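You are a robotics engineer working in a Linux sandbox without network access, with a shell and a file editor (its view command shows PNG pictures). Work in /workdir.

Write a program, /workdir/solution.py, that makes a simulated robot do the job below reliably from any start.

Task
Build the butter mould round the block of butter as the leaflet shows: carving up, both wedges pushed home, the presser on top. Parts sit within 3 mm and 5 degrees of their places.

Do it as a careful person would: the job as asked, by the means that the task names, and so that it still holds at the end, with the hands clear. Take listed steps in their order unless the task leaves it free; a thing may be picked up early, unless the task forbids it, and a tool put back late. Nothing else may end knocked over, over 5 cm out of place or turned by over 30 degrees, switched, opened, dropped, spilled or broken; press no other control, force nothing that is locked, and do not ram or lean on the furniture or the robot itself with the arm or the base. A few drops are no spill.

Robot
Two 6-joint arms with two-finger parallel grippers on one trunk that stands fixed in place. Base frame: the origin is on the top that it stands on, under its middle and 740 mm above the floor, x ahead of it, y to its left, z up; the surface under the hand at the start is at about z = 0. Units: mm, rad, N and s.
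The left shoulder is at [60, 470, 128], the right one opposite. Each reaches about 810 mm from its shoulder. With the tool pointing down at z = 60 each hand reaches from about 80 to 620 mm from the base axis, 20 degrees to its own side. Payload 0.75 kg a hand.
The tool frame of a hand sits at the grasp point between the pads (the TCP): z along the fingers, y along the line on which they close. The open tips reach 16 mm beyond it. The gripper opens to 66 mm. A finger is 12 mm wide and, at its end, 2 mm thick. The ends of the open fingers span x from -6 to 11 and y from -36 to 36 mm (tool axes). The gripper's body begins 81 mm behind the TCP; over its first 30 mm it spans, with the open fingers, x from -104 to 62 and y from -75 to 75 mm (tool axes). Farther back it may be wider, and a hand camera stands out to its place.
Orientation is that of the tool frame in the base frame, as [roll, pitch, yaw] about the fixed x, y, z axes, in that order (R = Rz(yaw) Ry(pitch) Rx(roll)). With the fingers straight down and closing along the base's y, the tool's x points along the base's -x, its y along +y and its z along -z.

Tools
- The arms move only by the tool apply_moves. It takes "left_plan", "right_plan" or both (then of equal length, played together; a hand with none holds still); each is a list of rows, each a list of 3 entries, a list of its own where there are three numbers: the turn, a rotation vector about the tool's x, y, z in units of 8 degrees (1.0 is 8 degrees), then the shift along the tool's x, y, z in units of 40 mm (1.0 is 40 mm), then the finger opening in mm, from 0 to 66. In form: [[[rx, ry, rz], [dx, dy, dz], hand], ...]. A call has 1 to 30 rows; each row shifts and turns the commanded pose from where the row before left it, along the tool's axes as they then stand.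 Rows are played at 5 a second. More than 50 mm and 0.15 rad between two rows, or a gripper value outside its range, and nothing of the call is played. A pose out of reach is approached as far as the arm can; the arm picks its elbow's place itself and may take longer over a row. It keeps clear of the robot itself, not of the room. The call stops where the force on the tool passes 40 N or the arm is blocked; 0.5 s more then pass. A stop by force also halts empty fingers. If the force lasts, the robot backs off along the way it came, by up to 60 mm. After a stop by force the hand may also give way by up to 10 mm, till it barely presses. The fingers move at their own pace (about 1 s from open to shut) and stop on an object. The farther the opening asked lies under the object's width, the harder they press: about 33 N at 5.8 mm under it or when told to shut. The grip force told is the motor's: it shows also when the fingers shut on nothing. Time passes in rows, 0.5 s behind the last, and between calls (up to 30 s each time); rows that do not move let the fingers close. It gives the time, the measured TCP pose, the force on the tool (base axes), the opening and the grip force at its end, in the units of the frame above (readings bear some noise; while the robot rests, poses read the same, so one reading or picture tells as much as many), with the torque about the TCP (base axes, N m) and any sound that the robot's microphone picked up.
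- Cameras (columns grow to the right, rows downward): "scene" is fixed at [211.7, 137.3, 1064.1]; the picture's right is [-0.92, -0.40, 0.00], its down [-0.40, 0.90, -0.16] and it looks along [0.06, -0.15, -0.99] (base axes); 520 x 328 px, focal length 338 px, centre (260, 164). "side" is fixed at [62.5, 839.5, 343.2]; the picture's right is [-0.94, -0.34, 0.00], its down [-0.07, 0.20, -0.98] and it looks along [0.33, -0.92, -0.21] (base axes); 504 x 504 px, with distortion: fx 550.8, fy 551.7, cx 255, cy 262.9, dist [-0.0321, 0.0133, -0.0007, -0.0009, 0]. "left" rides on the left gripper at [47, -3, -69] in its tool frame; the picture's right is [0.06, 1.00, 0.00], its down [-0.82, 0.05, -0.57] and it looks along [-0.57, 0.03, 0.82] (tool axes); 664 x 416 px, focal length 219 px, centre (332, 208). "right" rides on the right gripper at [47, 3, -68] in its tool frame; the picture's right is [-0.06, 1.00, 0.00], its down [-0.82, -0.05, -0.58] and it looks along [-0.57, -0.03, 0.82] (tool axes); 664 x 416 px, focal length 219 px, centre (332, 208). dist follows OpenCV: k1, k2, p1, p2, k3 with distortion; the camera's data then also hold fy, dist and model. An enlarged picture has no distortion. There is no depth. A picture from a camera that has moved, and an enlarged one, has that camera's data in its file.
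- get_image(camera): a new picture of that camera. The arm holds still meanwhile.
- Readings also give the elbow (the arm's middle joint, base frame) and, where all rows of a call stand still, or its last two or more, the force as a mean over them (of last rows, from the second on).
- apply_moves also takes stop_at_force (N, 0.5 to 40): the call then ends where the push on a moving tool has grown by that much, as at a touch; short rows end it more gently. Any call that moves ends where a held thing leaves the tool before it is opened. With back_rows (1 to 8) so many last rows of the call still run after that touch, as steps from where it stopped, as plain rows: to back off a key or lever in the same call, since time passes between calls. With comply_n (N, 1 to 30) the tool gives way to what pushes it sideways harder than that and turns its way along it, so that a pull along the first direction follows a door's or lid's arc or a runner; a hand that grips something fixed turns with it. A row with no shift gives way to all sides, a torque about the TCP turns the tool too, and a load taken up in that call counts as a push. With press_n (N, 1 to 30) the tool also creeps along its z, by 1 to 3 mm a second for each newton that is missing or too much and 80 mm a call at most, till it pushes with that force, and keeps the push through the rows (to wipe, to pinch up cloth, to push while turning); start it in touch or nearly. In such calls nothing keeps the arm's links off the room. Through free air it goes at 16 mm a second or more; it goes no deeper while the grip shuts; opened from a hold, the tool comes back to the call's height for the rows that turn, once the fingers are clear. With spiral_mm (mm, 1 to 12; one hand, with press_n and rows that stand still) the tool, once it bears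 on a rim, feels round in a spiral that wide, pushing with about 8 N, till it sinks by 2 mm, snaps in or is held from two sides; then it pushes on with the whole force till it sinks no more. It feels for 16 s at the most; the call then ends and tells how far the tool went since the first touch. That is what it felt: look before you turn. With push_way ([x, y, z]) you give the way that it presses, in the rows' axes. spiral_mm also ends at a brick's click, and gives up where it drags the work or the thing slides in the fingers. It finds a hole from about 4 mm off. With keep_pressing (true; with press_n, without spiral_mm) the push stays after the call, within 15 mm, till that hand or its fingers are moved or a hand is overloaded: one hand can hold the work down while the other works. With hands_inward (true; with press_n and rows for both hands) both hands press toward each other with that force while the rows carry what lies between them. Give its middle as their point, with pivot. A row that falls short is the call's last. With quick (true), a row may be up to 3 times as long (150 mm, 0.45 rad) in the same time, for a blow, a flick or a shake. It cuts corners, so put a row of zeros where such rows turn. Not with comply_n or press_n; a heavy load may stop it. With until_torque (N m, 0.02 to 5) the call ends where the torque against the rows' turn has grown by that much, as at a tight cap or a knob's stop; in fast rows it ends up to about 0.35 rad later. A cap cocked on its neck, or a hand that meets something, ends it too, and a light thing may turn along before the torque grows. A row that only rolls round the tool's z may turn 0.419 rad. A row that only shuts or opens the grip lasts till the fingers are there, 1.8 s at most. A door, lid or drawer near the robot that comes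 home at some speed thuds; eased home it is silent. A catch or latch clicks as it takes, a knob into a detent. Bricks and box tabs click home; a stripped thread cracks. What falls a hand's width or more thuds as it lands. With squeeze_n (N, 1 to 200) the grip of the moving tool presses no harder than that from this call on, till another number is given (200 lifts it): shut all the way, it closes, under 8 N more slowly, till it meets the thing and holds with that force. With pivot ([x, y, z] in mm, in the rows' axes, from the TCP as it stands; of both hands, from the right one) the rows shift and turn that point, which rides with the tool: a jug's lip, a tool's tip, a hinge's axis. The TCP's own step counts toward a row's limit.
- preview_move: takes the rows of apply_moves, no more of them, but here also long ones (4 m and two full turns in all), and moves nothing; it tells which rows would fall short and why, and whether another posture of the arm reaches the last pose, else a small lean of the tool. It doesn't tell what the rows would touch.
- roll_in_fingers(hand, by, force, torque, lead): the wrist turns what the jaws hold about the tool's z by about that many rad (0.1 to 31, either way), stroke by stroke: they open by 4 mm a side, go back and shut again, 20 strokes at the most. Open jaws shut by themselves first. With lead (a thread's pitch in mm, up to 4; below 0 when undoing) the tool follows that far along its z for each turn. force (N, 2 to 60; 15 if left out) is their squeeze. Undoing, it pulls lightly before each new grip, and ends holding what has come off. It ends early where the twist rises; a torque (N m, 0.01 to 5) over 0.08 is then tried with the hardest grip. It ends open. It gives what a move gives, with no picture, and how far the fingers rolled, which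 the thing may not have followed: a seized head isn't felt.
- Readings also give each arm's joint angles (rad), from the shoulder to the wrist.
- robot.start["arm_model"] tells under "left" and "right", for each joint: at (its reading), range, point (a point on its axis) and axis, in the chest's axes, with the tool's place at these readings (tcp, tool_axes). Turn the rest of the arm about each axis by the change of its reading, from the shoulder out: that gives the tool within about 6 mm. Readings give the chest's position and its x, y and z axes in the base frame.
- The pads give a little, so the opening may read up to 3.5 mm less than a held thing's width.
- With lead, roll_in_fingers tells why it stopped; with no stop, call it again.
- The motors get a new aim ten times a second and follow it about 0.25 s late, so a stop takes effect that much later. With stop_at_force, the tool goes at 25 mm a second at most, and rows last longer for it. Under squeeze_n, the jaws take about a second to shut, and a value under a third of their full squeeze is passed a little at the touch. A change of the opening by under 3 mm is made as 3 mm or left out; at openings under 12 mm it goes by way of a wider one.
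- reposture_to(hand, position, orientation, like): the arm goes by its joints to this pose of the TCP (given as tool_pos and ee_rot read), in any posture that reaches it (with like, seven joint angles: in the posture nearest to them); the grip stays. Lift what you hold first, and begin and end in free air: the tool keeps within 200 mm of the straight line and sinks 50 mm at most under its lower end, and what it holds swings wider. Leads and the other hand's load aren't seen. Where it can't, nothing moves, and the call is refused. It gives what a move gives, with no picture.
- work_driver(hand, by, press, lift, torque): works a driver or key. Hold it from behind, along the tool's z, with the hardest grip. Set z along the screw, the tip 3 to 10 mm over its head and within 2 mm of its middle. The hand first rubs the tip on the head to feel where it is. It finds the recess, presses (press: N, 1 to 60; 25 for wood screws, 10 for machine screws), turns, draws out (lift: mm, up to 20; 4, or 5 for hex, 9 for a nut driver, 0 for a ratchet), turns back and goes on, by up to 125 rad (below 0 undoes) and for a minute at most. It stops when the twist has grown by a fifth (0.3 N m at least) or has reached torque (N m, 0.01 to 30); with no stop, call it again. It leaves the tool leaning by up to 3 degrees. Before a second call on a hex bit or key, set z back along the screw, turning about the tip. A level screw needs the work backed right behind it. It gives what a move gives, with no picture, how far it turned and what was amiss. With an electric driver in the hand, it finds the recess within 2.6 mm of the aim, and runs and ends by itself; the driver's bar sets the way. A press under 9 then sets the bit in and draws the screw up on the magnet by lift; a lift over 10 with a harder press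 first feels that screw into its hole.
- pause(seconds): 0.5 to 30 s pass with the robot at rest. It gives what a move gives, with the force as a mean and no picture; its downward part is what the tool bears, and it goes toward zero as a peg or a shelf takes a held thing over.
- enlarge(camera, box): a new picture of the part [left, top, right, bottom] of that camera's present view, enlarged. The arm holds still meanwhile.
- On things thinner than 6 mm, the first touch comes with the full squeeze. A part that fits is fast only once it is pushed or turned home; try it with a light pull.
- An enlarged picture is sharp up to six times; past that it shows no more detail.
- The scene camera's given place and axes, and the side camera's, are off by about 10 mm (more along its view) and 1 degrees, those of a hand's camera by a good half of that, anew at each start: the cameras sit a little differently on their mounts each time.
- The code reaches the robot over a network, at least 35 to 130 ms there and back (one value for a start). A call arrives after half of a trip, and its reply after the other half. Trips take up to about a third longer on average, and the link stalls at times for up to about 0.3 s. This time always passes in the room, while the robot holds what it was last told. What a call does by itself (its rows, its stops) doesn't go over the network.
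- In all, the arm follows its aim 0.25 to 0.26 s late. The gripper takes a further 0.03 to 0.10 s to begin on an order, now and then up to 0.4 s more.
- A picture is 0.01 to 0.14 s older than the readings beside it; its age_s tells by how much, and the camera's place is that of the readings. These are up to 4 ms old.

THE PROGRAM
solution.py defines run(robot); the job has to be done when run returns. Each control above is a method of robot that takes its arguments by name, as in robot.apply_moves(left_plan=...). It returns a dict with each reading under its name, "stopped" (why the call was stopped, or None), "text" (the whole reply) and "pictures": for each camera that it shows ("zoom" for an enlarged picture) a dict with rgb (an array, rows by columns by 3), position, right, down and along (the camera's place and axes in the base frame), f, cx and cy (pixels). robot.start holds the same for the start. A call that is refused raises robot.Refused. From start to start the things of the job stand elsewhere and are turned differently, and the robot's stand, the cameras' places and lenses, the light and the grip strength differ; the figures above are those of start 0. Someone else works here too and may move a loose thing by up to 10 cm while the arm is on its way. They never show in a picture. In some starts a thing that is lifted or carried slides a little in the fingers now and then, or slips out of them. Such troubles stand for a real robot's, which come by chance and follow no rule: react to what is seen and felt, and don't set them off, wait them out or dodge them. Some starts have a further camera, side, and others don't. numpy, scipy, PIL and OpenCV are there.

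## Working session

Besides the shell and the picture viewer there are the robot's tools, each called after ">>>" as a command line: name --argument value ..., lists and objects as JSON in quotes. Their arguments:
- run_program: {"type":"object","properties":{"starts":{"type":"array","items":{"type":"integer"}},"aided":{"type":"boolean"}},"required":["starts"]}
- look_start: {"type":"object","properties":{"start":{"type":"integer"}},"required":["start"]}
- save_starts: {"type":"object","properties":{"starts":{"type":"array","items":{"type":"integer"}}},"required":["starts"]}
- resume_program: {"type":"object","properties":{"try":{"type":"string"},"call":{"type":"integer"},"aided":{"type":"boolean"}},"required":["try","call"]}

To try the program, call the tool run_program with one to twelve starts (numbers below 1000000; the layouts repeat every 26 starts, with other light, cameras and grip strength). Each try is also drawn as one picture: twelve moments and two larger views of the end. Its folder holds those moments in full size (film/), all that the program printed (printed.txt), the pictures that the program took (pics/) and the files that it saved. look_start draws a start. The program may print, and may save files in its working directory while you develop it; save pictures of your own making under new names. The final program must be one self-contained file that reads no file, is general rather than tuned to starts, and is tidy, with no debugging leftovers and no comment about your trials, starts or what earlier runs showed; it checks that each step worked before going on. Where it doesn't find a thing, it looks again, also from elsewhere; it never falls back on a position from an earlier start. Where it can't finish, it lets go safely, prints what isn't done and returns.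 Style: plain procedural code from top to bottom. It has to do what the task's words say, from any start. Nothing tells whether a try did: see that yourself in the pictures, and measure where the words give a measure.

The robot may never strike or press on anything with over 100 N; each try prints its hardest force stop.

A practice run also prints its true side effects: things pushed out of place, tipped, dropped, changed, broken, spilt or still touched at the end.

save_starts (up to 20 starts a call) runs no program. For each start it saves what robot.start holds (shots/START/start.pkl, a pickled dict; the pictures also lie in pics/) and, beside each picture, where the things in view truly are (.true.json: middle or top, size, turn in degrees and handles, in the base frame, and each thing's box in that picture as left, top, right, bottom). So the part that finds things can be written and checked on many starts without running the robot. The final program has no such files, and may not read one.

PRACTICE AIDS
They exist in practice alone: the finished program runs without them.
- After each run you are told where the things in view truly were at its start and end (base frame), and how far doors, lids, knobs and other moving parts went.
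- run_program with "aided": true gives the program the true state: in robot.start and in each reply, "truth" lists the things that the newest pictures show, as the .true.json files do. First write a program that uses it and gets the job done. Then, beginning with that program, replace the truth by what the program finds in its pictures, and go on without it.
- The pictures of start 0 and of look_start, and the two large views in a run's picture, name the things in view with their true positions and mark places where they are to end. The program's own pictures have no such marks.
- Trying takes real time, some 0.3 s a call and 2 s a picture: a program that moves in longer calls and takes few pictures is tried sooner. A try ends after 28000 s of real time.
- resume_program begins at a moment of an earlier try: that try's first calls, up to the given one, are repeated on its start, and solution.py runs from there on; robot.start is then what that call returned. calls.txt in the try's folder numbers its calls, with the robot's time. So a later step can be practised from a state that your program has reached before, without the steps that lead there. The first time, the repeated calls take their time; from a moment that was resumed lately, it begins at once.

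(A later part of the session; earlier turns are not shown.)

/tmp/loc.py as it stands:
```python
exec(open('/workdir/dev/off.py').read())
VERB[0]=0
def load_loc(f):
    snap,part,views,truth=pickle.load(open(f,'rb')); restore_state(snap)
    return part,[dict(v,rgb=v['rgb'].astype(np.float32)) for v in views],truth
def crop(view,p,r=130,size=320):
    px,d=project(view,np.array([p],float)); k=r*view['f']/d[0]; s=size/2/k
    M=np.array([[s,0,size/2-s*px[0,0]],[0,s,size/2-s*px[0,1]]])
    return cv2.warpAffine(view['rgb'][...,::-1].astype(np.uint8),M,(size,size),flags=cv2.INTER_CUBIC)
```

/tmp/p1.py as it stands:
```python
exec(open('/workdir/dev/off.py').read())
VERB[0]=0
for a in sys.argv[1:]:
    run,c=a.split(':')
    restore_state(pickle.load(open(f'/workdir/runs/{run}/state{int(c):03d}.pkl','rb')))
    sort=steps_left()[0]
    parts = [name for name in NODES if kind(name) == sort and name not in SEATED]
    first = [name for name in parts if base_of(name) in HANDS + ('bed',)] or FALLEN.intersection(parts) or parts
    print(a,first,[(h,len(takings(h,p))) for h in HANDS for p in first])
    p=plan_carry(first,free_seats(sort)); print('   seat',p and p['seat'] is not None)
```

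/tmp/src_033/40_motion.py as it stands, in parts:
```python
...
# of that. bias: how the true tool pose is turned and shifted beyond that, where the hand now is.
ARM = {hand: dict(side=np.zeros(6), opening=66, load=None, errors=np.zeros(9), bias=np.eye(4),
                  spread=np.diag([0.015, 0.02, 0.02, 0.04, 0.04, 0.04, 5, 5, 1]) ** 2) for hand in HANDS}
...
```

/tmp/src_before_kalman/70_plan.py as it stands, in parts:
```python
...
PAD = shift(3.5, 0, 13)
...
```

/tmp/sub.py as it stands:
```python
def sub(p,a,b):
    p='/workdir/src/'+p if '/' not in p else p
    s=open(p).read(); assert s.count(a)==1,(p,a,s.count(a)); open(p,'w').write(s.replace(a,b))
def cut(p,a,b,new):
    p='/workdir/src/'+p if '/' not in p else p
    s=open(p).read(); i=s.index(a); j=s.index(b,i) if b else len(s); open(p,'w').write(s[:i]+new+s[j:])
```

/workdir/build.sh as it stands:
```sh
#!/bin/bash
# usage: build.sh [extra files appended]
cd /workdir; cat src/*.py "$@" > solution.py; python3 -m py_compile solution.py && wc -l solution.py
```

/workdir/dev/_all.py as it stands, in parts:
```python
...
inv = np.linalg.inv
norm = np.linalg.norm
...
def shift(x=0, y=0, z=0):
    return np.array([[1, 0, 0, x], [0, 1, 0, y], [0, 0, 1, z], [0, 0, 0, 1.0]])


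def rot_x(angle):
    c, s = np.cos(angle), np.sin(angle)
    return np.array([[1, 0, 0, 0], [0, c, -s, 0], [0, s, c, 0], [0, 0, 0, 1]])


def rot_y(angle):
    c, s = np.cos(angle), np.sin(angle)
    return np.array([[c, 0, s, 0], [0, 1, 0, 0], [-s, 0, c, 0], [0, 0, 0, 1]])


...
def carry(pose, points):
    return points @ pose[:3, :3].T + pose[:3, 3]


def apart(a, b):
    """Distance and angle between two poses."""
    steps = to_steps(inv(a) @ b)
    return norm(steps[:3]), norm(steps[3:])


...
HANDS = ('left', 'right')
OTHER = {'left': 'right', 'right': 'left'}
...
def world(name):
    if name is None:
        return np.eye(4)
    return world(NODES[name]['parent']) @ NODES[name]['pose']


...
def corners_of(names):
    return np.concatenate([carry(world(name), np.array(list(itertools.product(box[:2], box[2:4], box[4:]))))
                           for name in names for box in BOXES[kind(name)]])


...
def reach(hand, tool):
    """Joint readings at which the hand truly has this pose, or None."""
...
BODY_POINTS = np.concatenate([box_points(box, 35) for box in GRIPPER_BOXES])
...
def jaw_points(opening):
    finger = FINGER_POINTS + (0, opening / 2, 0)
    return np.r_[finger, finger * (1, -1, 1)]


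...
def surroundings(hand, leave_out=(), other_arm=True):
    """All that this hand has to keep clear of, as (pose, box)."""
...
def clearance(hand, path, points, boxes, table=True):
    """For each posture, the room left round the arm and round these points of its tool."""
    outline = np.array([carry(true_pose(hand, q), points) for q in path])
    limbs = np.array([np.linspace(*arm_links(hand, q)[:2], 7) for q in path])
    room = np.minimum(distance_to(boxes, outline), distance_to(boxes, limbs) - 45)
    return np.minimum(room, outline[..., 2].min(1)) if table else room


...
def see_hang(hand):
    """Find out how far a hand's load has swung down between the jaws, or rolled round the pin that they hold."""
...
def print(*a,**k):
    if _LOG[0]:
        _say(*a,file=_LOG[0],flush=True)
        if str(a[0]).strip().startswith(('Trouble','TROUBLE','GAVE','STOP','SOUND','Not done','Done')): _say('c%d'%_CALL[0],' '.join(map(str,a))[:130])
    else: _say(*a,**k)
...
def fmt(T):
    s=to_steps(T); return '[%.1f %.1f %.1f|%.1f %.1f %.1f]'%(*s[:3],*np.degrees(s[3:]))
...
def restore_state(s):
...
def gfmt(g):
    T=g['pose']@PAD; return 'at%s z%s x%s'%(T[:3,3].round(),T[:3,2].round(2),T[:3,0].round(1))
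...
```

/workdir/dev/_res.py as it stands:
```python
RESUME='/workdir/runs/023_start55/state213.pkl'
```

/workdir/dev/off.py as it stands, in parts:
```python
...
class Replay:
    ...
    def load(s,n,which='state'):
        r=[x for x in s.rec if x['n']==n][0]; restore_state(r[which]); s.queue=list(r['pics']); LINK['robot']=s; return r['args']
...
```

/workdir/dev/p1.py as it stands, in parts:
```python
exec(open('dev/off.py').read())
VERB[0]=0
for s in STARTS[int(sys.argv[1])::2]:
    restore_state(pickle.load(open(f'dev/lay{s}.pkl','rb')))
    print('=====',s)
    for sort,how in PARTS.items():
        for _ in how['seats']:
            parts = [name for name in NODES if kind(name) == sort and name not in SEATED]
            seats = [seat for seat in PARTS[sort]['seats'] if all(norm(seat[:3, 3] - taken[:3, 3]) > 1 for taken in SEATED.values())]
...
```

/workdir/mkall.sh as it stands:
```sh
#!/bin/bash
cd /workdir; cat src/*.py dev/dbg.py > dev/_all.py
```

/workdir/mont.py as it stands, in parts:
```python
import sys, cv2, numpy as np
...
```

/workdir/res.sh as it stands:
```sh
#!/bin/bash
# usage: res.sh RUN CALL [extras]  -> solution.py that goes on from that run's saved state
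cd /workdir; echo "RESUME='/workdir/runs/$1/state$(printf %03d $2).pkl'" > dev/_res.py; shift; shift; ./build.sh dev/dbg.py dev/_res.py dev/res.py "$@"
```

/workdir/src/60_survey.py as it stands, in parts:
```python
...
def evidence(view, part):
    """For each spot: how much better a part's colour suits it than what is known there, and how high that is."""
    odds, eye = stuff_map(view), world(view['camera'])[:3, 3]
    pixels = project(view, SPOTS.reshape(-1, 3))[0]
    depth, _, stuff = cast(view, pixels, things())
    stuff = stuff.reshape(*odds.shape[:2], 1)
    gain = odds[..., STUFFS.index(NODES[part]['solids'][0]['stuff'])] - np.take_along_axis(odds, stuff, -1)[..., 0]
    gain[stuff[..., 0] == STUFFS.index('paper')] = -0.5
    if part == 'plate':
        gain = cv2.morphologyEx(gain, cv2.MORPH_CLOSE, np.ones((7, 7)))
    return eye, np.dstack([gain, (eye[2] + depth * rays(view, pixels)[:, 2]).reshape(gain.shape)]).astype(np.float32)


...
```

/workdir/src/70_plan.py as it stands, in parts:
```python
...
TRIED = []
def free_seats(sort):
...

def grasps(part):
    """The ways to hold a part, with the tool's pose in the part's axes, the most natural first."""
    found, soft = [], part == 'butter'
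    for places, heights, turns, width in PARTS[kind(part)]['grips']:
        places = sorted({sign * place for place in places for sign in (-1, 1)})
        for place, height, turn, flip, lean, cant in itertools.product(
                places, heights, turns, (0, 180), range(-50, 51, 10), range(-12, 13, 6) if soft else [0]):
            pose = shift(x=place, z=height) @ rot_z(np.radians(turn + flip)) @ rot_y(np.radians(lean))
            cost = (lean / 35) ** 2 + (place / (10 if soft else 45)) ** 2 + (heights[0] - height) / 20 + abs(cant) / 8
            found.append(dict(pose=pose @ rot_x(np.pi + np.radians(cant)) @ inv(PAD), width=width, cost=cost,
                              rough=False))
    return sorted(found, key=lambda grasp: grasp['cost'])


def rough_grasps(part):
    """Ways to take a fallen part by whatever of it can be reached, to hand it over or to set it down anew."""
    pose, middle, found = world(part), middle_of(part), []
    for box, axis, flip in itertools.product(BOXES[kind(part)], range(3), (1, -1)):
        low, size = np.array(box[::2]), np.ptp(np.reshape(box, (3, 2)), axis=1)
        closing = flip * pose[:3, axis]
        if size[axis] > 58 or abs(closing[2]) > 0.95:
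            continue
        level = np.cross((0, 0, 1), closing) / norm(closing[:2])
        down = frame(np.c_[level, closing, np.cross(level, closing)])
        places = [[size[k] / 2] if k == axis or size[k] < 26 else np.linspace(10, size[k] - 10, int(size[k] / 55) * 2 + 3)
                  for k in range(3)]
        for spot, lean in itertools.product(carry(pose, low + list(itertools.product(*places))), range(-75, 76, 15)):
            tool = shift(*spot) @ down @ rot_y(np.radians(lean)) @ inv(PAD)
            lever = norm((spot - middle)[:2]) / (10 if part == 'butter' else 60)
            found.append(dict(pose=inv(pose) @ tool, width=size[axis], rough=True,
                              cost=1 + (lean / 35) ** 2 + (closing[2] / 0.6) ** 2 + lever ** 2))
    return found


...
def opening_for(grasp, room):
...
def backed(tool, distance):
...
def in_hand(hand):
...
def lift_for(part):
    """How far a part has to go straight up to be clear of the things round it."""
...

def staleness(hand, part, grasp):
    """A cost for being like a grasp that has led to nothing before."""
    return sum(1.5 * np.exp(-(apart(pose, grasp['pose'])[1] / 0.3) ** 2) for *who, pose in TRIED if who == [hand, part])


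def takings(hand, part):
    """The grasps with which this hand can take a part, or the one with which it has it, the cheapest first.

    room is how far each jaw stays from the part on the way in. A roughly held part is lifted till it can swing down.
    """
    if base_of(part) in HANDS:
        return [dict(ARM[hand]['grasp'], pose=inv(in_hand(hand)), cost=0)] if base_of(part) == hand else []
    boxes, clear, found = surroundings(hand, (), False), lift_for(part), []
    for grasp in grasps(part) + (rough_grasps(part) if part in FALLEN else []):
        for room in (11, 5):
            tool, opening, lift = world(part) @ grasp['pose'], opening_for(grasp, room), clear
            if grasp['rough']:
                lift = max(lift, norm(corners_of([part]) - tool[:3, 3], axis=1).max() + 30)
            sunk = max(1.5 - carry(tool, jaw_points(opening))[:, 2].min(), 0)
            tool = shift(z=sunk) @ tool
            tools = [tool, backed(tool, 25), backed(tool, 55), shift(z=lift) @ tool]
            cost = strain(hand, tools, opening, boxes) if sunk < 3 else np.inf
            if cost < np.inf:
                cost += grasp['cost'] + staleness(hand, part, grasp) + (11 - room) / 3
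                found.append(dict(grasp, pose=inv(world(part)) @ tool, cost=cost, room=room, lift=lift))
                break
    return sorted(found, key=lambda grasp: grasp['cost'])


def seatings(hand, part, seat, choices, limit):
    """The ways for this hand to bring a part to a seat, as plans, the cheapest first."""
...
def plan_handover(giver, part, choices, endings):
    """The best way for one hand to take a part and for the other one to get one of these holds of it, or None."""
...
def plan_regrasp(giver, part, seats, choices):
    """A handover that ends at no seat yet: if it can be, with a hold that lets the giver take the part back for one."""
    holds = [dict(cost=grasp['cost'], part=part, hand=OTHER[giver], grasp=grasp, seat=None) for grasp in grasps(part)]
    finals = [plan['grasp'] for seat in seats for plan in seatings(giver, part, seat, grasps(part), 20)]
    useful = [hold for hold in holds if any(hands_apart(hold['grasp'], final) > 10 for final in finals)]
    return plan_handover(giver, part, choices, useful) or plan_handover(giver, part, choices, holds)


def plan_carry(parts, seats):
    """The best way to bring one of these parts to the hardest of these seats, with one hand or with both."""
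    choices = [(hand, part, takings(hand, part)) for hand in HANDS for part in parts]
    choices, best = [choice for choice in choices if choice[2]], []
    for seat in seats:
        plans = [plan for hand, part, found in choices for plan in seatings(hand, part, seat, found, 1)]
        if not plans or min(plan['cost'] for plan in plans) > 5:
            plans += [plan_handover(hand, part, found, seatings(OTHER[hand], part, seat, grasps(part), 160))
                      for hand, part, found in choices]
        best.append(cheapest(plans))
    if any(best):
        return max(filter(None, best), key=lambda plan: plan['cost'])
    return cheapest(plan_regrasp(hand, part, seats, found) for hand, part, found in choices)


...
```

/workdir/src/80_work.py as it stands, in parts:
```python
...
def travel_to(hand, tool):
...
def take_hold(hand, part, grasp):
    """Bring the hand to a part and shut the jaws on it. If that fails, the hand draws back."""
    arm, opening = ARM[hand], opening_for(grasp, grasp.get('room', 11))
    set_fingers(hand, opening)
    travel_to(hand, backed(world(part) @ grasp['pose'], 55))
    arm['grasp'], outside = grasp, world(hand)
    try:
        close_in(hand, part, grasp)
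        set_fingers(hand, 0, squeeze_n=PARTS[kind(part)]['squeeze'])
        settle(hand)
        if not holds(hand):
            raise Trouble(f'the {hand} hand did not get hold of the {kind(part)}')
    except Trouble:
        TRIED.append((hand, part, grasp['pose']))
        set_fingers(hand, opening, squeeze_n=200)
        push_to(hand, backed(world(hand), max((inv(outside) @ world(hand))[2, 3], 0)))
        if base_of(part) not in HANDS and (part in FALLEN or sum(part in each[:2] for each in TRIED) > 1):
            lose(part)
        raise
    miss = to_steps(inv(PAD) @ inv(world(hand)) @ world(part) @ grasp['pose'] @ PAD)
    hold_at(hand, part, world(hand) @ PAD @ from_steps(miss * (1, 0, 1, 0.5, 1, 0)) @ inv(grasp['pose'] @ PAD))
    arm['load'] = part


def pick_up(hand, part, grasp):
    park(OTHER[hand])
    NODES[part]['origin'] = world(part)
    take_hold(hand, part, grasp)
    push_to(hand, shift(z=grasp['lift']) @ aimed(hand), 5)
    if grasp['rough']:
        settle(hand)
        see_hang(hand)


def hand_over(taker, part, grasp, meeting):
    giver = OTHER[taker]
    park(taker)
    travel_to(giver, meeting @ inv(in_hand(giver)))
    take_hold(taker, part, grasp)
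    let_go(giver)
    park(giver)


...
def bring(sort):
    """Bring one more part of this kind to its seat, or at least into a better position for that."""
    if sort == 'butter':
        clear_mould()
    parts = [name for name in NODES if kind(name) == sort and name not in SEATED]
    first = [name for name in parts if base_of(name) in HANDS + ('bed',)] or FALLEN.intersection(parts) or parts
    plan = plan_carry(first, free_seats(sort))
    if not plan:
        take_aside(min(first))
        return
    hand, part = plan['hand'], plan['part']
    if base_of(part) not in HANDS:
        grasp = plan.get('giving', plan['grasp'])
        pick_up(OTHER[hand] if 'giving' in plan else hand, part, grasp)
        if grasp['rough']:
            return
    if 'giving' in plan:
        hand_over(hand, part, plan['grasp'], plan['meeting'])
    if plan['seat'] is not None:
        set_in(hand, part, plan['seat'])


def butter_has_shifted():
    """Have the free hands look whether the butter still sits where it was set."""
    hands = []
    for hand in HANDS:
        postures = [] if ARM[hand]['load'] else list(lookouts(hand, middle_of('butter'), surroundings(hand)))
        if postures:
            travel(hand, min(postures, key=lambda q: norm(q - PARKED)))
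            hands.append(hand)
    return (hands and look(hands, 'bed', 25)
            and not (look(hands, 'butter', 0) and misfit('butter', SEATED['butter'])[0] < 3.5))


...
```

View /workdir/m.png

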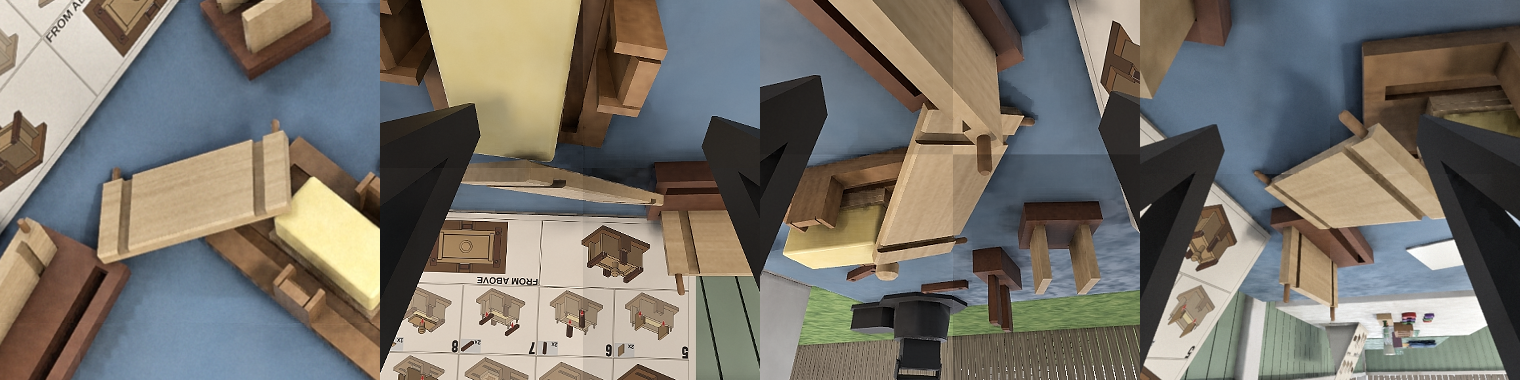

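```bash
cd /workdir; cat > /tmp/p2.py <<'EOF'
exec(open('/workdir/dev/off.py').read())
VERB[0]=0
restore_state(pickle.load(open('/workdir/runs/034_start114/state327.pkl','rb')))
part='side board 1'; rows=[]
print(fmt(world(part)), world(part)[2,:3], lift_for(part))
for hand in HANDS:
    boxes=surroundings(hand,(),False)
    for g in rough_grasps(part):
        tool=world(part)@g['pose']; op=opening_for(g,5)
        lift = max(lift_for(part), norm(corners_of([part]) - tool[:3, 3], axis=1).max() + 30) if 0 else norm(corners_of([part]) - tool[:3, 3], axis=1).max() + 30
        sunk=max(1.5 - carry(tool, jaw_points(op))[:, 2].min(), 0)
        tools=[tool,backed(tool,25),backed(tool,55)]
        path=[reach(hand,t) for t in tools]
        if any(q is None for q in path): continue
        up=reach(hand,shift(z=lift)@tool)
        rj=clearance(hand, path, jaw_points(op), boxes, False).min()+2; rb=clearance(hand, path, BODY_POINTS, boxes).min()-8
        rows.append((min(rj,rb,4+3-sunk),hand,gfmt(g),g['width'],'jaw %.1f body %.1f sunk %.1f q2 %.2f lift %.0f up %s'%(rj,rb,sunk,min(q[2] for q in path),lift,up is not None and up.round(2))))
rows.sort(key=lambda r:-r[0])
for r in rows[:14]: print('%.1f'%r[0],*r[1:])
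EOF
python3 /tmp/p2.py
```

```text
[0.0 0.0 -2000.0|0.0 0.0 -90.0] [0. 0. 1.] 25
```

```bash
cd /workdir; sed -i "s#^part='side board 1'; rows=\[\]#part='side board 1'; rows=[]; exec(open('/tmp/loc.py').read()); part,views,truth=load_loc('/workdir/runs/034_start114/locate321.pkl'); _locate(part,views); LOST.clear(); pickle.dump(snapshot(),open('/workdir/runs/034_start114/state326.pkl','wb'))#" /tmp/p2.py; python3 /tmp/p2.py; grep -n "def recover" -B1 -A4 dev/dbg.py | head -3
```

```text
[376.7 106.8 62.0|-64.8 121.8 -98.0] [ 0.3 -0.9 -0.3] 25
6.8 left at[-20.   0.  10.] z[-0.5 -0.   0.9] x[0.9 0.  0.5] 12 jaw 6.8 body 13.1 sunk 0.0 q2 2.20 lift 178 up [ 1.1 -0.   2.  -1.4  0.6 -3. ]
6.8 left at[-40.  -0.  10.] z[-0.5 -0.   0.9] x[0.9 0.  0.5] 12 jaw 6.8 body 7.5 sunk 0.0 q2 2.22 lift 192 up False
6.8 left at[40.  0. 10.] z[0.3 0.  1. ] x[-1.  -0.   0.3] 12 jaw 6.8 body 8.2 sunk 0.0 q2 2.30 lift 194 up False
6.6 left at[-60.  -0.  10.] z[-0.7 -0.   0.7] x[0.7 0.  0.7] 12 jaw 6.8 body 6.6 sunk 0.0 q2 2.08 lift 204 up False
3.7 left at[40. -0. 10.] z[0.3 0.  1. ] x[ 1.   0.  -0.3] 12 jaw 6.8 body 3.7 sunk 0.0 q2 2.29 lift 188 up [ 0.7 -0.1  2.1  1.9  0.5 -0.1]
3.4 left at[60. -0. 10.] z[0.5 0.  0.9] x[-0.9 -0.   0.5] 12 jaw 4.2 body 3.4 sunk 0.0 q2 2.21 lift 207 up False
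3.1 left at[40. -0. 26.] z[0.3 0.  1. ] x[-1.  -0.   0.3] 12 jaw 6.8 body 3.1 sunk 0.0 q2 2.24 lift 184 up [ 0.8 -0.   2.1  2.   0.5  3. ]
2.7 left at[-40.  -0.  10.] z[-0.7 -0.   0.7] x[0.7 0.  0.7] 12 jaw 6.8 body 2.7 sunk 0.0 q2 2.05 lift 189 up False
2.4 left at[-20.   0.  26.] z[-0.5 -0.   0.9] x[0.9 0.  0.5] 12 jaw 6.8 body 2.4 sunk 0.0 q2 2.14 lift 166 up [ 1.1  0.   2.  -1.4  0.6 -2.9]
2.3 left at[40.  0. 10.] z[-0.2  0.   1. ] x[-1.  -0.  -0.2] 12 jaw 2.3 body 3.0 sunk 0.0 q2 2.25 lift 199 up [ 1.1 -0.1  2.  -1.3  0.5  0.1]
2.3 left at[-40.  -0.  26.] z[-0.5 -0.   0.9] x[0.9 0.  0.5] 12 jaw 6.8 body 2.3 sunk 0.0 q2 2.16 lift 182 up [ 1.   0.   2.  -1.4  0.6 -3. ]
2.3 left at[80. -0. 95.] z[0.  0.9 0.3] x[ 0.   0.3 -0.9] 7.0 jaw 2.3 body 49.8 sunk 0.0 q2 0.30 lift 225 up False
2.1 left at[20. -0. 10.] z[0.3 0.  1. ] x[-1.  -0.   0.3] 12 jaw 6.8 body 2.1 sunk 0.0 q2 2.29 lift 180 up [ 0.7 -0.1  2.1  1.9  0.6  3. ]
1.9 left at[-20.  -0.  10.] z[-0.5 -0.   0.9] x[-0.9 -0.  -0.5] 12 jaw 6.8 body 1.9 sunk 0.0 q2 2.18 lift 171 up [ 1.1 -0.   2.  -1.4  0.7  0.2]
115-_recover=recover
116:def recover(sort):
117-    _pickle.dump(snapshot(),open('state%03d.pkl'%_CALL[0],'wb'))
```

```bash
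cd /workdir; cat > /tmp/e1.py <<'EOF'
exec(open('/tmp/sub.py').read())
sub('70_plan.py','''        for room in (11, 5):
            tool, opening, lift = world(part) @ grasp['pose'], opening_for(grasp, room), clear
            if grasp['rough']:
                lift = max(lift, norm(corners_of([part]) - tool[:3, 3], axis=1).max() + 30)
''','''        for room, share, extra in ((11, 1, 0), (5, 1, 2), (5, 0.5, 5))[:2 + grasp['rough']]:
            tool, opening, lift = world(part) @ grasp['pose'], opening_for(grasp, room), clear
            if grasp['rough']:
                lift = max(lift, share * norm(corners_of([part]) - tool[:3, 3], axis=1).max() + 30)
''')
sub('70_plan.py',"staleness(hand, part, grasp) + (11 - room) / 3","staleness(hand, part, grasp) + extra")
EOF
python3 /tmp/e1.py; ./mkall.sh; python3 /tmp/p1.py 034_start114:326; cat dev/res.py; head -5 runs/034_start114/calls.txt; grep -n -E "^ *(32[0-9])\b" runs/034_start114/calls.txt | cut -c1-100
```

```text
034_start114:326 {'side board 1'} [('left', 3), ('right', 0)]
PLAN c0 side board 1 right 13.7 at[ 0.  0. 72.] z[-0.3  0.  -0.9] x[-0.9  0.   0.3] FROM at[-60.   0.  10.] z[-0.7 -0.   0.7] x[0.7 0.  0.7] [200.0 0.0 230.0|40.6 -70.3 50.1] 9s
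   seat True
def _run(robot):
    LINK['robot']=robot
    restore_state(_pickle.load(open(RESUME,'rb'))); note(robot.start); _N[0]=500
    _CALL[0]=int(RESUME[-7:-4]) if RESUME[-8]=='e' else int(RESUME[-8:-4])
    build(not FORCE)
    for hand in HANDS:
        if ARM[hand]['load']: works(put_down,hand)
        works(park,hand)
    print('Done',steps_left())
FORCE=False
1 0.1 s enlarge
2 0.3 s enlarge
3 5.3 s apply_moves
4 10.3 s apply_moves
5 10.4 s get_image
320:320 477.8 s apply_moves
321:321 481.9 s get_image
322:322 487.1 s apply_moves
323:323 492.8 s apply_moves
324:324 492.9 s enlarge
325:325 493.0 s enlarge
326:326 494.0 s enlarge
327:327 494.2 s enlarge
328:328 499.8 s apply_moves
329:329 505.5 s apply_moves
```

```bash
cd /workdir; cp runs/034_start114/state326.pkl runs/034_start114/state321.pkl; echo "_steps_left=steps_left
def steps_left(): return [s for s in _steps_left() if s in('plate','butter','side board')]" > dev/upto3.py; ./res.sh 034_start114 321 dev/upto3.py
```

```text
2193 solution.py
```

>>> resume_program --try "034_start114" --call 321 --aided true

```text
start 114: the program ran to its end; ended at 1446 s after 534 calls; force stops 0; side effects: none; picture: runs/035_start114/film.png
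truly, at the start (base frame, mm): butter mould bed middle [269.0, 44.0, 32.0], turned -7.0 degrees; carved wheat plate middle [263.0, 202.0, 8.0], turned -21.0 degrees; block of cold butter middle [237.0, 424.0, 28.0], turned -87.0 degrees; grooved side board middle [427.0, 263.0, 61.0], turned -83.0 degrees; grooved side board middle [478.0, 269.0, 61.0], turned -83.0 degrees; end board middle [441.0, -112.0, 48.0], turned -23.0 degrees; end board middle [489.0, -132.0, 48.0], turned -23.0 degrees; wedge middle [341.0, -217.0, 57.0], turned -93.0 degrees; tie bar middle [103.0, -186.0, 8.0], turned -67.0 degrees; wedge middle [338.0, -279.0, 57.0], turned -93.0 degrees; tie bar middle [191.0, -335.0, 8.0], turned -92.0 degrees; presser middle [231.0, -86.0, 30.0], turned 9.0 degrees; wedge block middle [339.0, -248.0, 18.0], turned -93.0 degrees; short drying block middle [465.0, -122.0, 12.0], turned -113.0 degrees; long drying block middle [452.0, 266.0, 12.0], turned -83.0 degrees; butter slab middle [271.0, 417.0, 3.0], turned -68.0 degrees
truly, at the end (base frame, mm): butter mould bed middle [269.0, 44.0, 32.0], turned -6.0 degrees; carved wheat plate middle [269.0, 45.0, 26.0], turned -6.0 degrees; block of cold butter middle [270.0, 46.0, 55.0], turned -6.0 degrees; grooved side board middle [265.0, 8.0, 65.0], turned 174.0 degrees; grooved side board middle [273.0, 80.0, 65.0], turned -6.0 degrees; end board middle [441.0, -112.0, 48.0], turned -23.0 degrees; end board middle [489.0, -132.0, 48.0], turned -23.0 degrees; wedge middle [341.0, -217.0, 57.0], turned -93.0 degrees; tie bar middle [103.0, -186.0, 8.0], turned -67.0 degrees; wedge middle [338.0, -279.0, 57.0], turned -93.0 degrees; tie bar middle [191.0, -335.0, 8.0], turned -92.0 degrees; presser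 middle [231.0, -86.0, 30.0], turned 9.0 degrees; butter slab middle [271.0, 417.0, 3.0], turned -68.0 degrees; wedge block middle [339.0, -248.0, 18.0], turned -93.0 degrees
c343 Trouble: the side board is not where it was
c368 Trouble: the side board is not where it was
c393 Trouble: the side board is not where it was
c418 Trouble: the side board is not where it was
c443 Trouble: the side board is not where it was
c468 Trouble: the side board is not where it was
c493 Trouble: the side board is not where it was
c518 Trouble: the side board is not where it was
c543 Trouble: the side board is not where it was
c575   SOUND 575 thud
c855 Done []
real 963 s, cpu 113 s seated 4 looks 567
```

```bash
cd /workdir; grep -v misfit runs/035_start114/log.txt | cut -c1-210 | sed -n '1,8p'; echo ...; grep -v misfit runs/035_start114/log.txt | cut -c1-210 | awk '/c543|c56|c57|c58|c59|c6[0-4]/' | head -30; ls runs/035_start114 | head -20 | tr '\n' ' '; python3 mont.py 2 1400 runs/035_start114/d500.jpg runs/035_start114/d501.jpg
```

```text
PLAN c321 side board 1 right 13.7 at[ 0.  0. 72.] z[-0.3  0.  -0.9] x[-0.9  0.   0.3] FROM at[-60.   0.  10.] z[-0.7 -0.   0.7] x[0.7 0.  0.7] [200.0 0.0 230.0|40.6 -70.3 50.1] 12s
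  look500 c325  0.82 v0.86 l[2.8 -0.5 1.0|0.2 -0.7 0.3] go
  look501 c327  0.87 v0.90 go 1.0+1
  look502 c330  0.86 v0.89 go 2.2-1 0.2+0
PLAN c337 side board 1 right 3.8 at[ 0.  0. 72.] z[-0.5 -0.  -0.9] x[ 0.9  0.  -0.5] FROM at[-60.  -0.   8.] z[-0.7 -0.1  0.8] x[ 0.8 -0.1  0.6] [200.0 0.0 230.0|90.0 -40.1 94.4] 1s
  look503 c341 FAILED 0.04 v0.08 / 0.23 v0.21 / 0.15 v0.15 r[0.0 0.0 0.0|-0.0 -0.0 0.0] g[0.0 0.0 0.0|0.0 0.0 0.0] go 2.1+0 1.2+0 2.7-4
Trouble: the side board is not where it was
  look504 c359  0.96 v0.92 r[-0.1 0.6 -0.5|-0.2 -0.2 -0.0] g[0.0 0.0 0.0|0.0 0.0 0.0] go 0.3+1
...
  look529 c560  0.66 v0.89 / 0.78 v0.92 go
PLAN c575 butter left 0.4 at[-0.  0. 33.] z[ 0. -0. -1.] x[ 1. -0.  0.] 17s
  look530 c580  0.96 v0.97 l[0.7 0.6 0.0|0.1 -0.0 0.0] go 1.4+1 1.3+0 0.8+0 1.4-1 1.4-1 1.8-0 0.7-2 2.2+3 2.9+3 1.2+3 4.3-1
  look531 c583  0.98 v0.97 go 3.8+2 0.1-1
  look532 c585  0.95 v0.95 go 0.9-1
  look533 c595  0.96 v0.97,0.94 l[0.8 0.3 -0.0|0.3 -0.2 0.2] r[-0.3 0.9 -0.7|-0.3 -0.1 -0.2] g[-0.4 0.1 -0.4|-0.3 0.1 -0.2] go 0.8-1 3.5-5
  look534 c599  0.93 v0.94,0.92 go 3.0+3 0.5-1
  look535 c602  0.94 v0.94,0.92 go 1.4+1
  look536 c611  0.95 v0.92,0.94 go 0.8-2 2.3+0 3.1+1 2.0-0 1.1-0 1.2-1 1.6-1
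  look537 c619  0.93 v0.94,0.93 go 1.4-3 2.0-2 1.1+1 2.0+2 1.3+1 0.9+1
  look538 c622  0.89 v0.92,0.91 go 0.9+1
  look539 c628  0.95 v0.96,0.93 go 0.7+0 1.6+1 1.5+0 0.5-1
  look540 c636  0.84 v0.91,0.90 go 1.7-1 1.8-1 1.1-1 1.2+1 1.8+3 1.3+2
  look541 c643  0.87 v0.88,0.90 go 2.4-2 1.2-0 1.9+0 1.5+0 0.4+0
  look542 c647  0.71 v0.86,0.82 / 0.95 v0.93,0.92 go 1.9+1 0.2+1
calls.txt d500.jpg d501.jpg d502.jpg d503.jpg d504.jpg d505.jpg d506.jpg d507.jpg d508.jpg d509.jpg d510.jpg d511.jpg d512.jpg d513.jpg d514.jpg d515.jpg d516.jpg d517.jpg d518.jpg 
```

View /workdir/m.png

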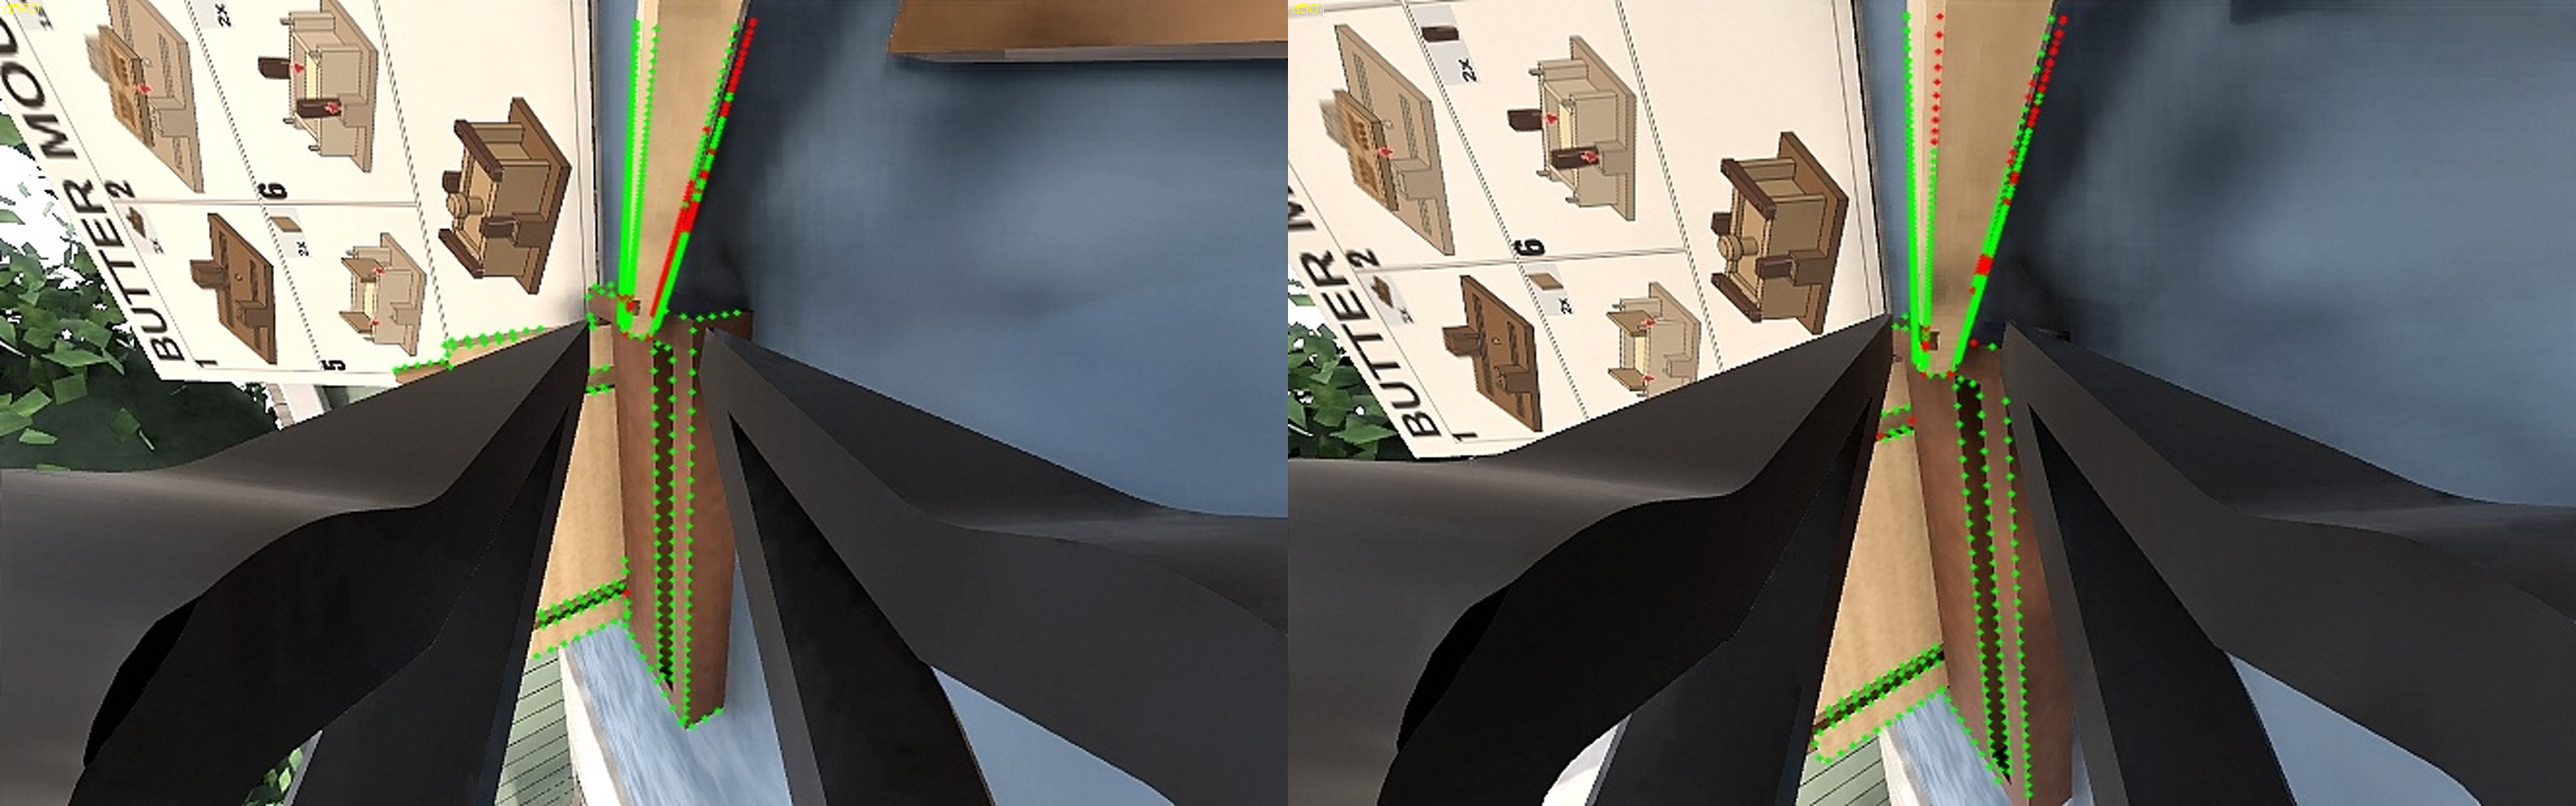

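```bash
cd /workdir; grep -v misfit runs/035_start114/log.txt | cut -c1-230 | sed -n '9,16p'; grep -n -E "PLAN|LOCATE" runs/035_start114/log.txt | cut -c1-220 | tail -9; python3 mont.py 2 700 runs/035_start114/d503.jpg runs/035_start114/d506.jpg
```

```text
  look505 c360  0.72 v0.90 go
PLAN c360 side board 1 right 3.9 at[ 0.  0. 72.] z[-0.5 -0.  -0.9] x[ 0.9  0.  -0.5] FROM at[-60.  -0.   8.] z[-0.7 -0.1  0.8] x[ 0.8 -0.1  0.6] [200.0 0.0 230.0|90.4 -39.1 94.4] 1s
  look506 c366 FAILED 0.31 v0.31 / 0.32 v0.32 / 0.26 v0.24 r[0.0 0.0 0.0|-0.0 -0.0 0.0] g[0.0 0.0 0.0|0.0 0.0 0.0] go
Trouble: the side board is not where it was
  look507 c384  0.96 v0.90 r[-0.0 0.3 -0.5|-0.0 -0.1 -0.0] g[0.0 0.0 0.0|0.0 0.0 0.0] go 0.9-0
  look508 c385  0.69 v0.89 / 0.81 v0.92 go
PLAN c385 side board 1 right 4.0 at[ 0.  0. 72.] z[-0.5 -0.  -0.9] x[ 0.9  0.  -0.5] FROM at[-60.  -0.   7.] z[-0.6 -0.1  0.8] x[ 0.8 -0.1  0.6] [200.0 0.0 230.0|92.2 -40.8 93.1] 1s
  look509 c391 FAILED 0.39 v0.37 / 0.48 v0.46 / 0.15 v0.15 r[-0.0 0.0 -0.0|0.0 -0.0 0.0] g[0.0 0.0 0.0|0.0 0.0 0.0] go
41:PLAN c485 side board 1 right 4.3 at[ 0.  0. 72.] z[-0.5 -0.  -0.9] x[ 0.9  0.  -0.5] FROM at[-59.  -0.   8.] z[-0.5 -0.1  0.8] x[ 0.8 -0.1  0.5] [200.0 0.0 230.0|93.9 -42.5 91.8] 1s
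47:PLAN c510 side board 1 right 4.3 at[ 0.  0. 72.] z[-0.5 -0.  -0.9] x[ 0.9  0.  -0.5] FROM at[-59.  -0.   7.] z[-0.5 -0.1  0.8] x[ 0.8 -0.1  0.5] [200.0 0.0 230.0|95.2 -39.7 91.7] 1s
53:PLAN c535 side board 1 right 4.3 at[ 0.  0. 72.] z[-0.5 -0.  -0.9] x[ 0.9  0.  -0.5] FROM at[-58.  -0.   7.] z[-0.5 -0.1  0.8] x[ 0.9 -0.1  0.5] [200.0 0.0 230.0|95.5 -39.0 91.7] 1s
60:PLAN c575 butter left 0.4 at[-0.  0. 33.] z[ 0. -0. -1.] x[ 1. -0.  0.] 17s
88:LOCATE c681 side board 1 0.93 3 [107.2 249.1   6.6] yaw 176 tilt 91 z 0..13 5s TRUTH [108.0, 253.0, 6.0] 176.0 90 [0.0, 12.0] TRUTH [479.0, 269.0, 61.0] -83.0 0 [8.0, 113.0]
89:LOCATE c706 side board 1 0.68 4 [106.1 249.3   7.6] yaw 176 tilt 91 z 1..14 5s TRUTH [108.0, 253.0, 6.0] 176.0 90 [0.0, 12.0] TRUTH [479.0, 269.0, 61.0] -83.0 0 [8.0, 113.0]
93:PLAN c712 side board 1 right 7.1 at[ 0.  0. 72.] z[-0.2  0.  -1. ] x[-1.   0.   0.2] FROM at[-80.   0.  95.] z[0. 1. 0.] x[-0.  0. -1.] [200.0 0.0 170.0|12.1 -69.6 165.5] 1s
97:PLAN c728 side board 1 right 3.1 at[22.  0. 72.] z[ 0.  0. -1.] x[-1.  0.  0.] FROM at[-80.   0.  93.] z[ 0.8  0.5 -0.3] x[-0.3 -0.2 -0.9] [200.0 90.0 170.0|25.2 53.1 -111.3] 1s
114:PLAN c804 side board 2 left 0.6 at[-0. -0. 72.] z[ 0. -0. -1.] x[1. 0. 0.] 1s
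```

View /workdir/m.png

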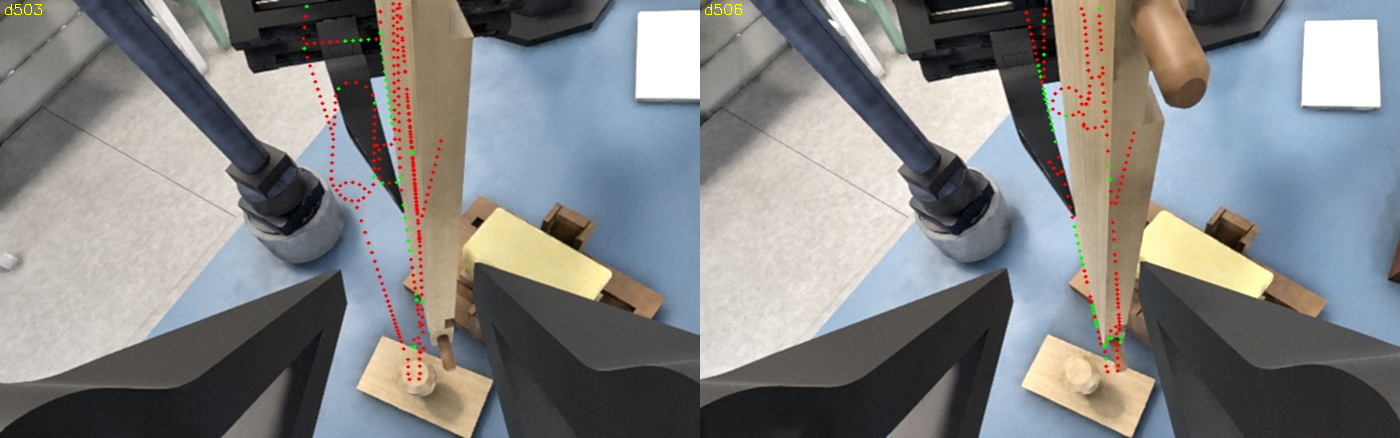

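```bash
cd /workdir; cat > /tmp/e1.py <<'EOF'
exec(open('/tmp/sub.py').read())
cut('70_plan.py','def staleness(','def takings(','')
sub('70_plan.py','''def grasps(part):
''','''def staleness(hand, part, pose):
    """A cost for being like a grasp that has led to nothing before."""
    return sum(1.5 * np.exp(-(apart(tried, pose)[1] / 0.3) ** 2) for *who, tried in TRIED if who == [hand, part])


def grasps(hand, part):
''')
sub('70_plan.py','''            cost = (lean / 35) ** 2 + (place / (10 if soft else 45)) ** 2 + (heights[0] - height) / 20 + abs(cant) / 8
            found.append(dict(pose=pose @ rot_x(np.pi + np.radians(cant)) @ inv(PAD), width=width, cost=cost,
                              rough=False))
''','''            pose = pose @ rot_x(np.pi + np.radians(cant)) @ inv(PAD)
            cost = (lean / 35) ** 2 + (place / (10 if soft else 45)) ** 2 + (heights[0] - height) / 20 + abs(cant) / 8
            found.append(dict(pose=pose, width=width, cost=cost + staleness(hand, part, pose), rough=False))
''')
sub('70_plan.py','def rough_grasps(part):','def rough_grasps(hand, part):')
sub('70_plan.py','''        places = [[size[k] / 2] if k == axis or size[k] < 26 else np.linspace(10, size[k] - 10, int(size[k] / 55) * 2 + 3)
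                  for k in range(3)]
''','''        places = [[extent / 2] if k == axis or extent < 26 else np.linspace(10, extent - 10, int(extent / 55) * 2 + 3)
                  for k, extent in enumerate(size)]
''')
sub('70_plan.py','''            tool = shift(*spot) @ down @ rot_y(np.radians(lean)) @ inv(PAD)
            lever = norm((spot - middle)[:2]) / (10 if part == 'butter' else 60)
            found.append(dict(pose=inv(pose) @ tool, width=size[axis], rough=True,
                              cost=1 + (lean / 35) ** 2 + (closing[2] / 0.6) ** 2 + lever ** 2))
''','''            tool = inv(pose) @ shift(*spot) @ down @ rot_y(np.radians(lean)) @ inv(PAD)
            lever = norm((spot - middle)[:2]) / (10 if part == 'butter' else 60)
            cost = 1 + (lean / 35) ** 2 + (closing[2] / 0.6) ** 2 + lever ** 2
            found.append(dict(pose=tool, width=size[axis], cost=cost + staleness(hand, part, tool), rough=True))
''')
sub('70_plan.py',"grasps(part) + (rough_grasps(part) if","grasps(hand, part) + (rough_grasps(hand, part) if")
sub('70_plan.py',"""                cost += grasp['cost'] + staleness(hand, part, grasp) + extra
                found.append(dict(grasp, pose=inv(world(part)) @ tool, cost=cost, room=room, lift=lift))
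""","""                cost += grasp['cost'] + extra
                found.append(dict(grasp, pose=inv(world(part)) @ tool, cost=cost, room=room, lift=lift))
""")
sub('70_plan.py',"""    holds = [dict(cost=grasp['cost'], part=part, hand=OTHER[giver], grasp=grasp, seat=None) for grasp in grasps(part)]
    finals = [plan['grasp'] for seat in seats for plan in seatings(giver, part, seat, grasps(part), 20)]
""","""    taker = OTHER[giver]
    holds = [dict(cost=grasp['cost'], part=part, hand=taker, grasp=grasp, seat=None) for grasp in grasps(taker, part)]
    finals = [plan['grasp'] for seat in seats for plan in seatings(giver, part, seat, grasps(giver, part), 20)]
""")
sub('70_plan.py',"""            plans += [plan_handover(hand, part, found, seatings(OTHER[hand], part, seat, grasps(part), 160))
                      for hand, part, found in choices]
""","""            for hand, part, found in choices:
                endings = seatings(OTHER[hand], part, seat, grasps(OTHER[hand], part), 160)
                plans.append(plan_handover(hand, part, found, endings))
""")
sub('80_work.py',"""    arm['load'] = part

""","""    arm.update(load=part, mishaps=0)

""")
sub('80_work.py',"""    travel_to(giver, meeting @ inv(in_hand(giver)))
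""","""    travel_to(giver, meeting @ inv(in_hand(giver)))
    if ARM[giver]['grasp']['rough']:
        see_hang(giver)
""")
sub('80_work.py',"""                see_hang(hand)
        elif""","""                see_hang(hand)
            ARM[hand]['mishaps'] += 1
        elif""")
sub('80_work.py',"""    plan = plan_carry(first, free_seats(sort))
    if not plan:
""","""    stuck = any(arm['load'] and arm['mishaps'] > 2 for arm in ARM.values())
    plan = not stuck and plan_carry(first, free_seats(sort))
    if not plan:
""")
sub('80_work.py',"SEATED['butter'])[0] < 3.5))","SEATED['butter'])[0] < 3))")
sub('40_motion.py',"load=None, errors","load=None, mishaps=0, errors")
EOF
python3 /tmp/e1.py; grep -n "grasps(" src/*.py; ./mkall.sh;  python3 /tmp/p1.py 034_start114:326 034_start105:391 034_start105:426
```

```text
src/70_plan.py:50:def grasps(hand, part):
src/70_plan.py:64:def rough_grasps(hand, part):
src/70_plan.py:132:    for grasp in grasps(hand, part) + (rough_grasps(hand, part) if part in FALLEN else []):
src/70_plan.py:225:    holds = [dict(cost=grasp['cost'], part=part, hand=taker, grasp=grasp, seat=None) for grasp in grasps(taker, part)]
src/70_plan.py:226:    finals = [plan['grasp'] for seat in seats for plan in seatings(giver, part, seat, grasps(giver, part), 20)]
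src/70_plan.py:239:                endings = seatings(OTHER[hand], part, seat, grasps(OTHER[hand], part), 160)
034_start114:326 {'side board 1'} [('left', 3), ('right', 0)]
PLAN c0 side board 1 right 13.7 at[ 0.  0. 72.] z[-0.3  0.  -0.9] x[-0.9  0.   0.3] FROM at[-60.   0.  10.] z[-0.7 -0.   0.7] x[0.7 0.  0.7] [200.0 0.0 230.0|40.6 -70.3 50.1] 10s
   seat True
034_start105:391 ['side board 1'] [('left', 1), ('right', 0)]
PLAN c0 side board 1 right 10.0 at[44.  0. 72.] z[-0.5  0.  -0.9] x[-0.9  0.   0.5] FROM at[-80.  -0.  97.] z[ 0.8  0.6 -0.3] x[0.3 0.2 0.9] [200.0 0.0 170.0|-13.3 51.9 -55.8] 6s
   seat False
034_start105:426 ['side board 1'] [('left', 1), ('right', 0)]
PLAN c0 side board 1 right 3.5 at[-22.   0.  72.] z[ 0.6 -0.  -0.8] x[0.8 0.  0.6] FROM at[43. -0. 70.] z[-0.8 -0.  -0.6] x[ 0.6 -0.  -0.8] [200.0 0.0 110.0|0.0 0.0 60.0] 6s
   seat False
```

```bash
cd /workdir; cd runs/034_start116; ls locate*.pkl | tr '\n' ' '; cd ../..; sed -i "s/STUFFS.index('paper')\] = -0.5/STUFFS.index('paper')] = 0/" src/60_survey.py; ./mkall.sh; cd /tmp; time OMP_NUM_THREADS=1 python3 t2.py '031*' '033*' '034*' '035*' | cut -c1-120
```

```text
locate071.pkl locate095.pkl locate176.pkl locate203.pkl locate291.pkl locate315.pkl locate374.pkl locate399.pkl BAD 031_start106/locate071       plate        n3 0.57 d[ -2.    2.7 -15.6] tilt 137/120 dyaw -1 2s
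BAD 031_start109/locate071       plate        n3 0.72 d[ 0.7 -1.1 -9.1] tilt 23/13 dyaw -1 2s
BAD 031_start111/locate288       side board 1 n3 0.68 d[-10.    5.7  -5.1] tilt 126/34 dyaw -179 2s
BAD 033_start131/locate108       butter       n3 0.73 d[-8.4  1.3 -5.8] tilt 0/0 dyaw 1 3s
BAD 034_start112/locate179       butter       n3 0.88 d[-0.9 -0.7  0.3] tilt 8/0 dyaw 0 3s
BAD 034_start112/locate249       butter       n3 0.87 d[-1.  -0.8  0.5] tilt 8/0 dyaw -0 3s
BAD 034_start112/locate320       butter       n3 0.87 d[-0.8 -0.5  0.2] tilt 8/0 dyaw 0 3s
BAD 034_start113/locate205       butter       n3 0.82 d[-13.4  -2.5   0.3] tilt 11/11 dyaw 0 3s
BAD 034_start113/locate228       butter       n4 0.89 d[-12.8  -2.7   0.5] tilt 11/11 dyaw 1 4s
BAD 034_start113/locate445       side board 2 n3 0.88 d[-12.6  -2.5   1. ] tilt 91/90 dyaw 0 2s
BAD 034_start113/locate470       side board 2 n4 0.89 d[-12.2  -2.1   0.9] tilt 90/90 dyaw 0 3s
BAD 034_start114/locate651       side board 1 n4 0.76 d[-12.3  10.5   5.8] tilt 72/108 dyaw -180 3s
BAD 034_start116/locate176       butter       n3 0.75 d[  4.7 -13.5  24.3] tilt 89/90 dyaw -1 2s
163 cases
real	3m42.447s
user	7m3.910s
sys	0m14.062s
```

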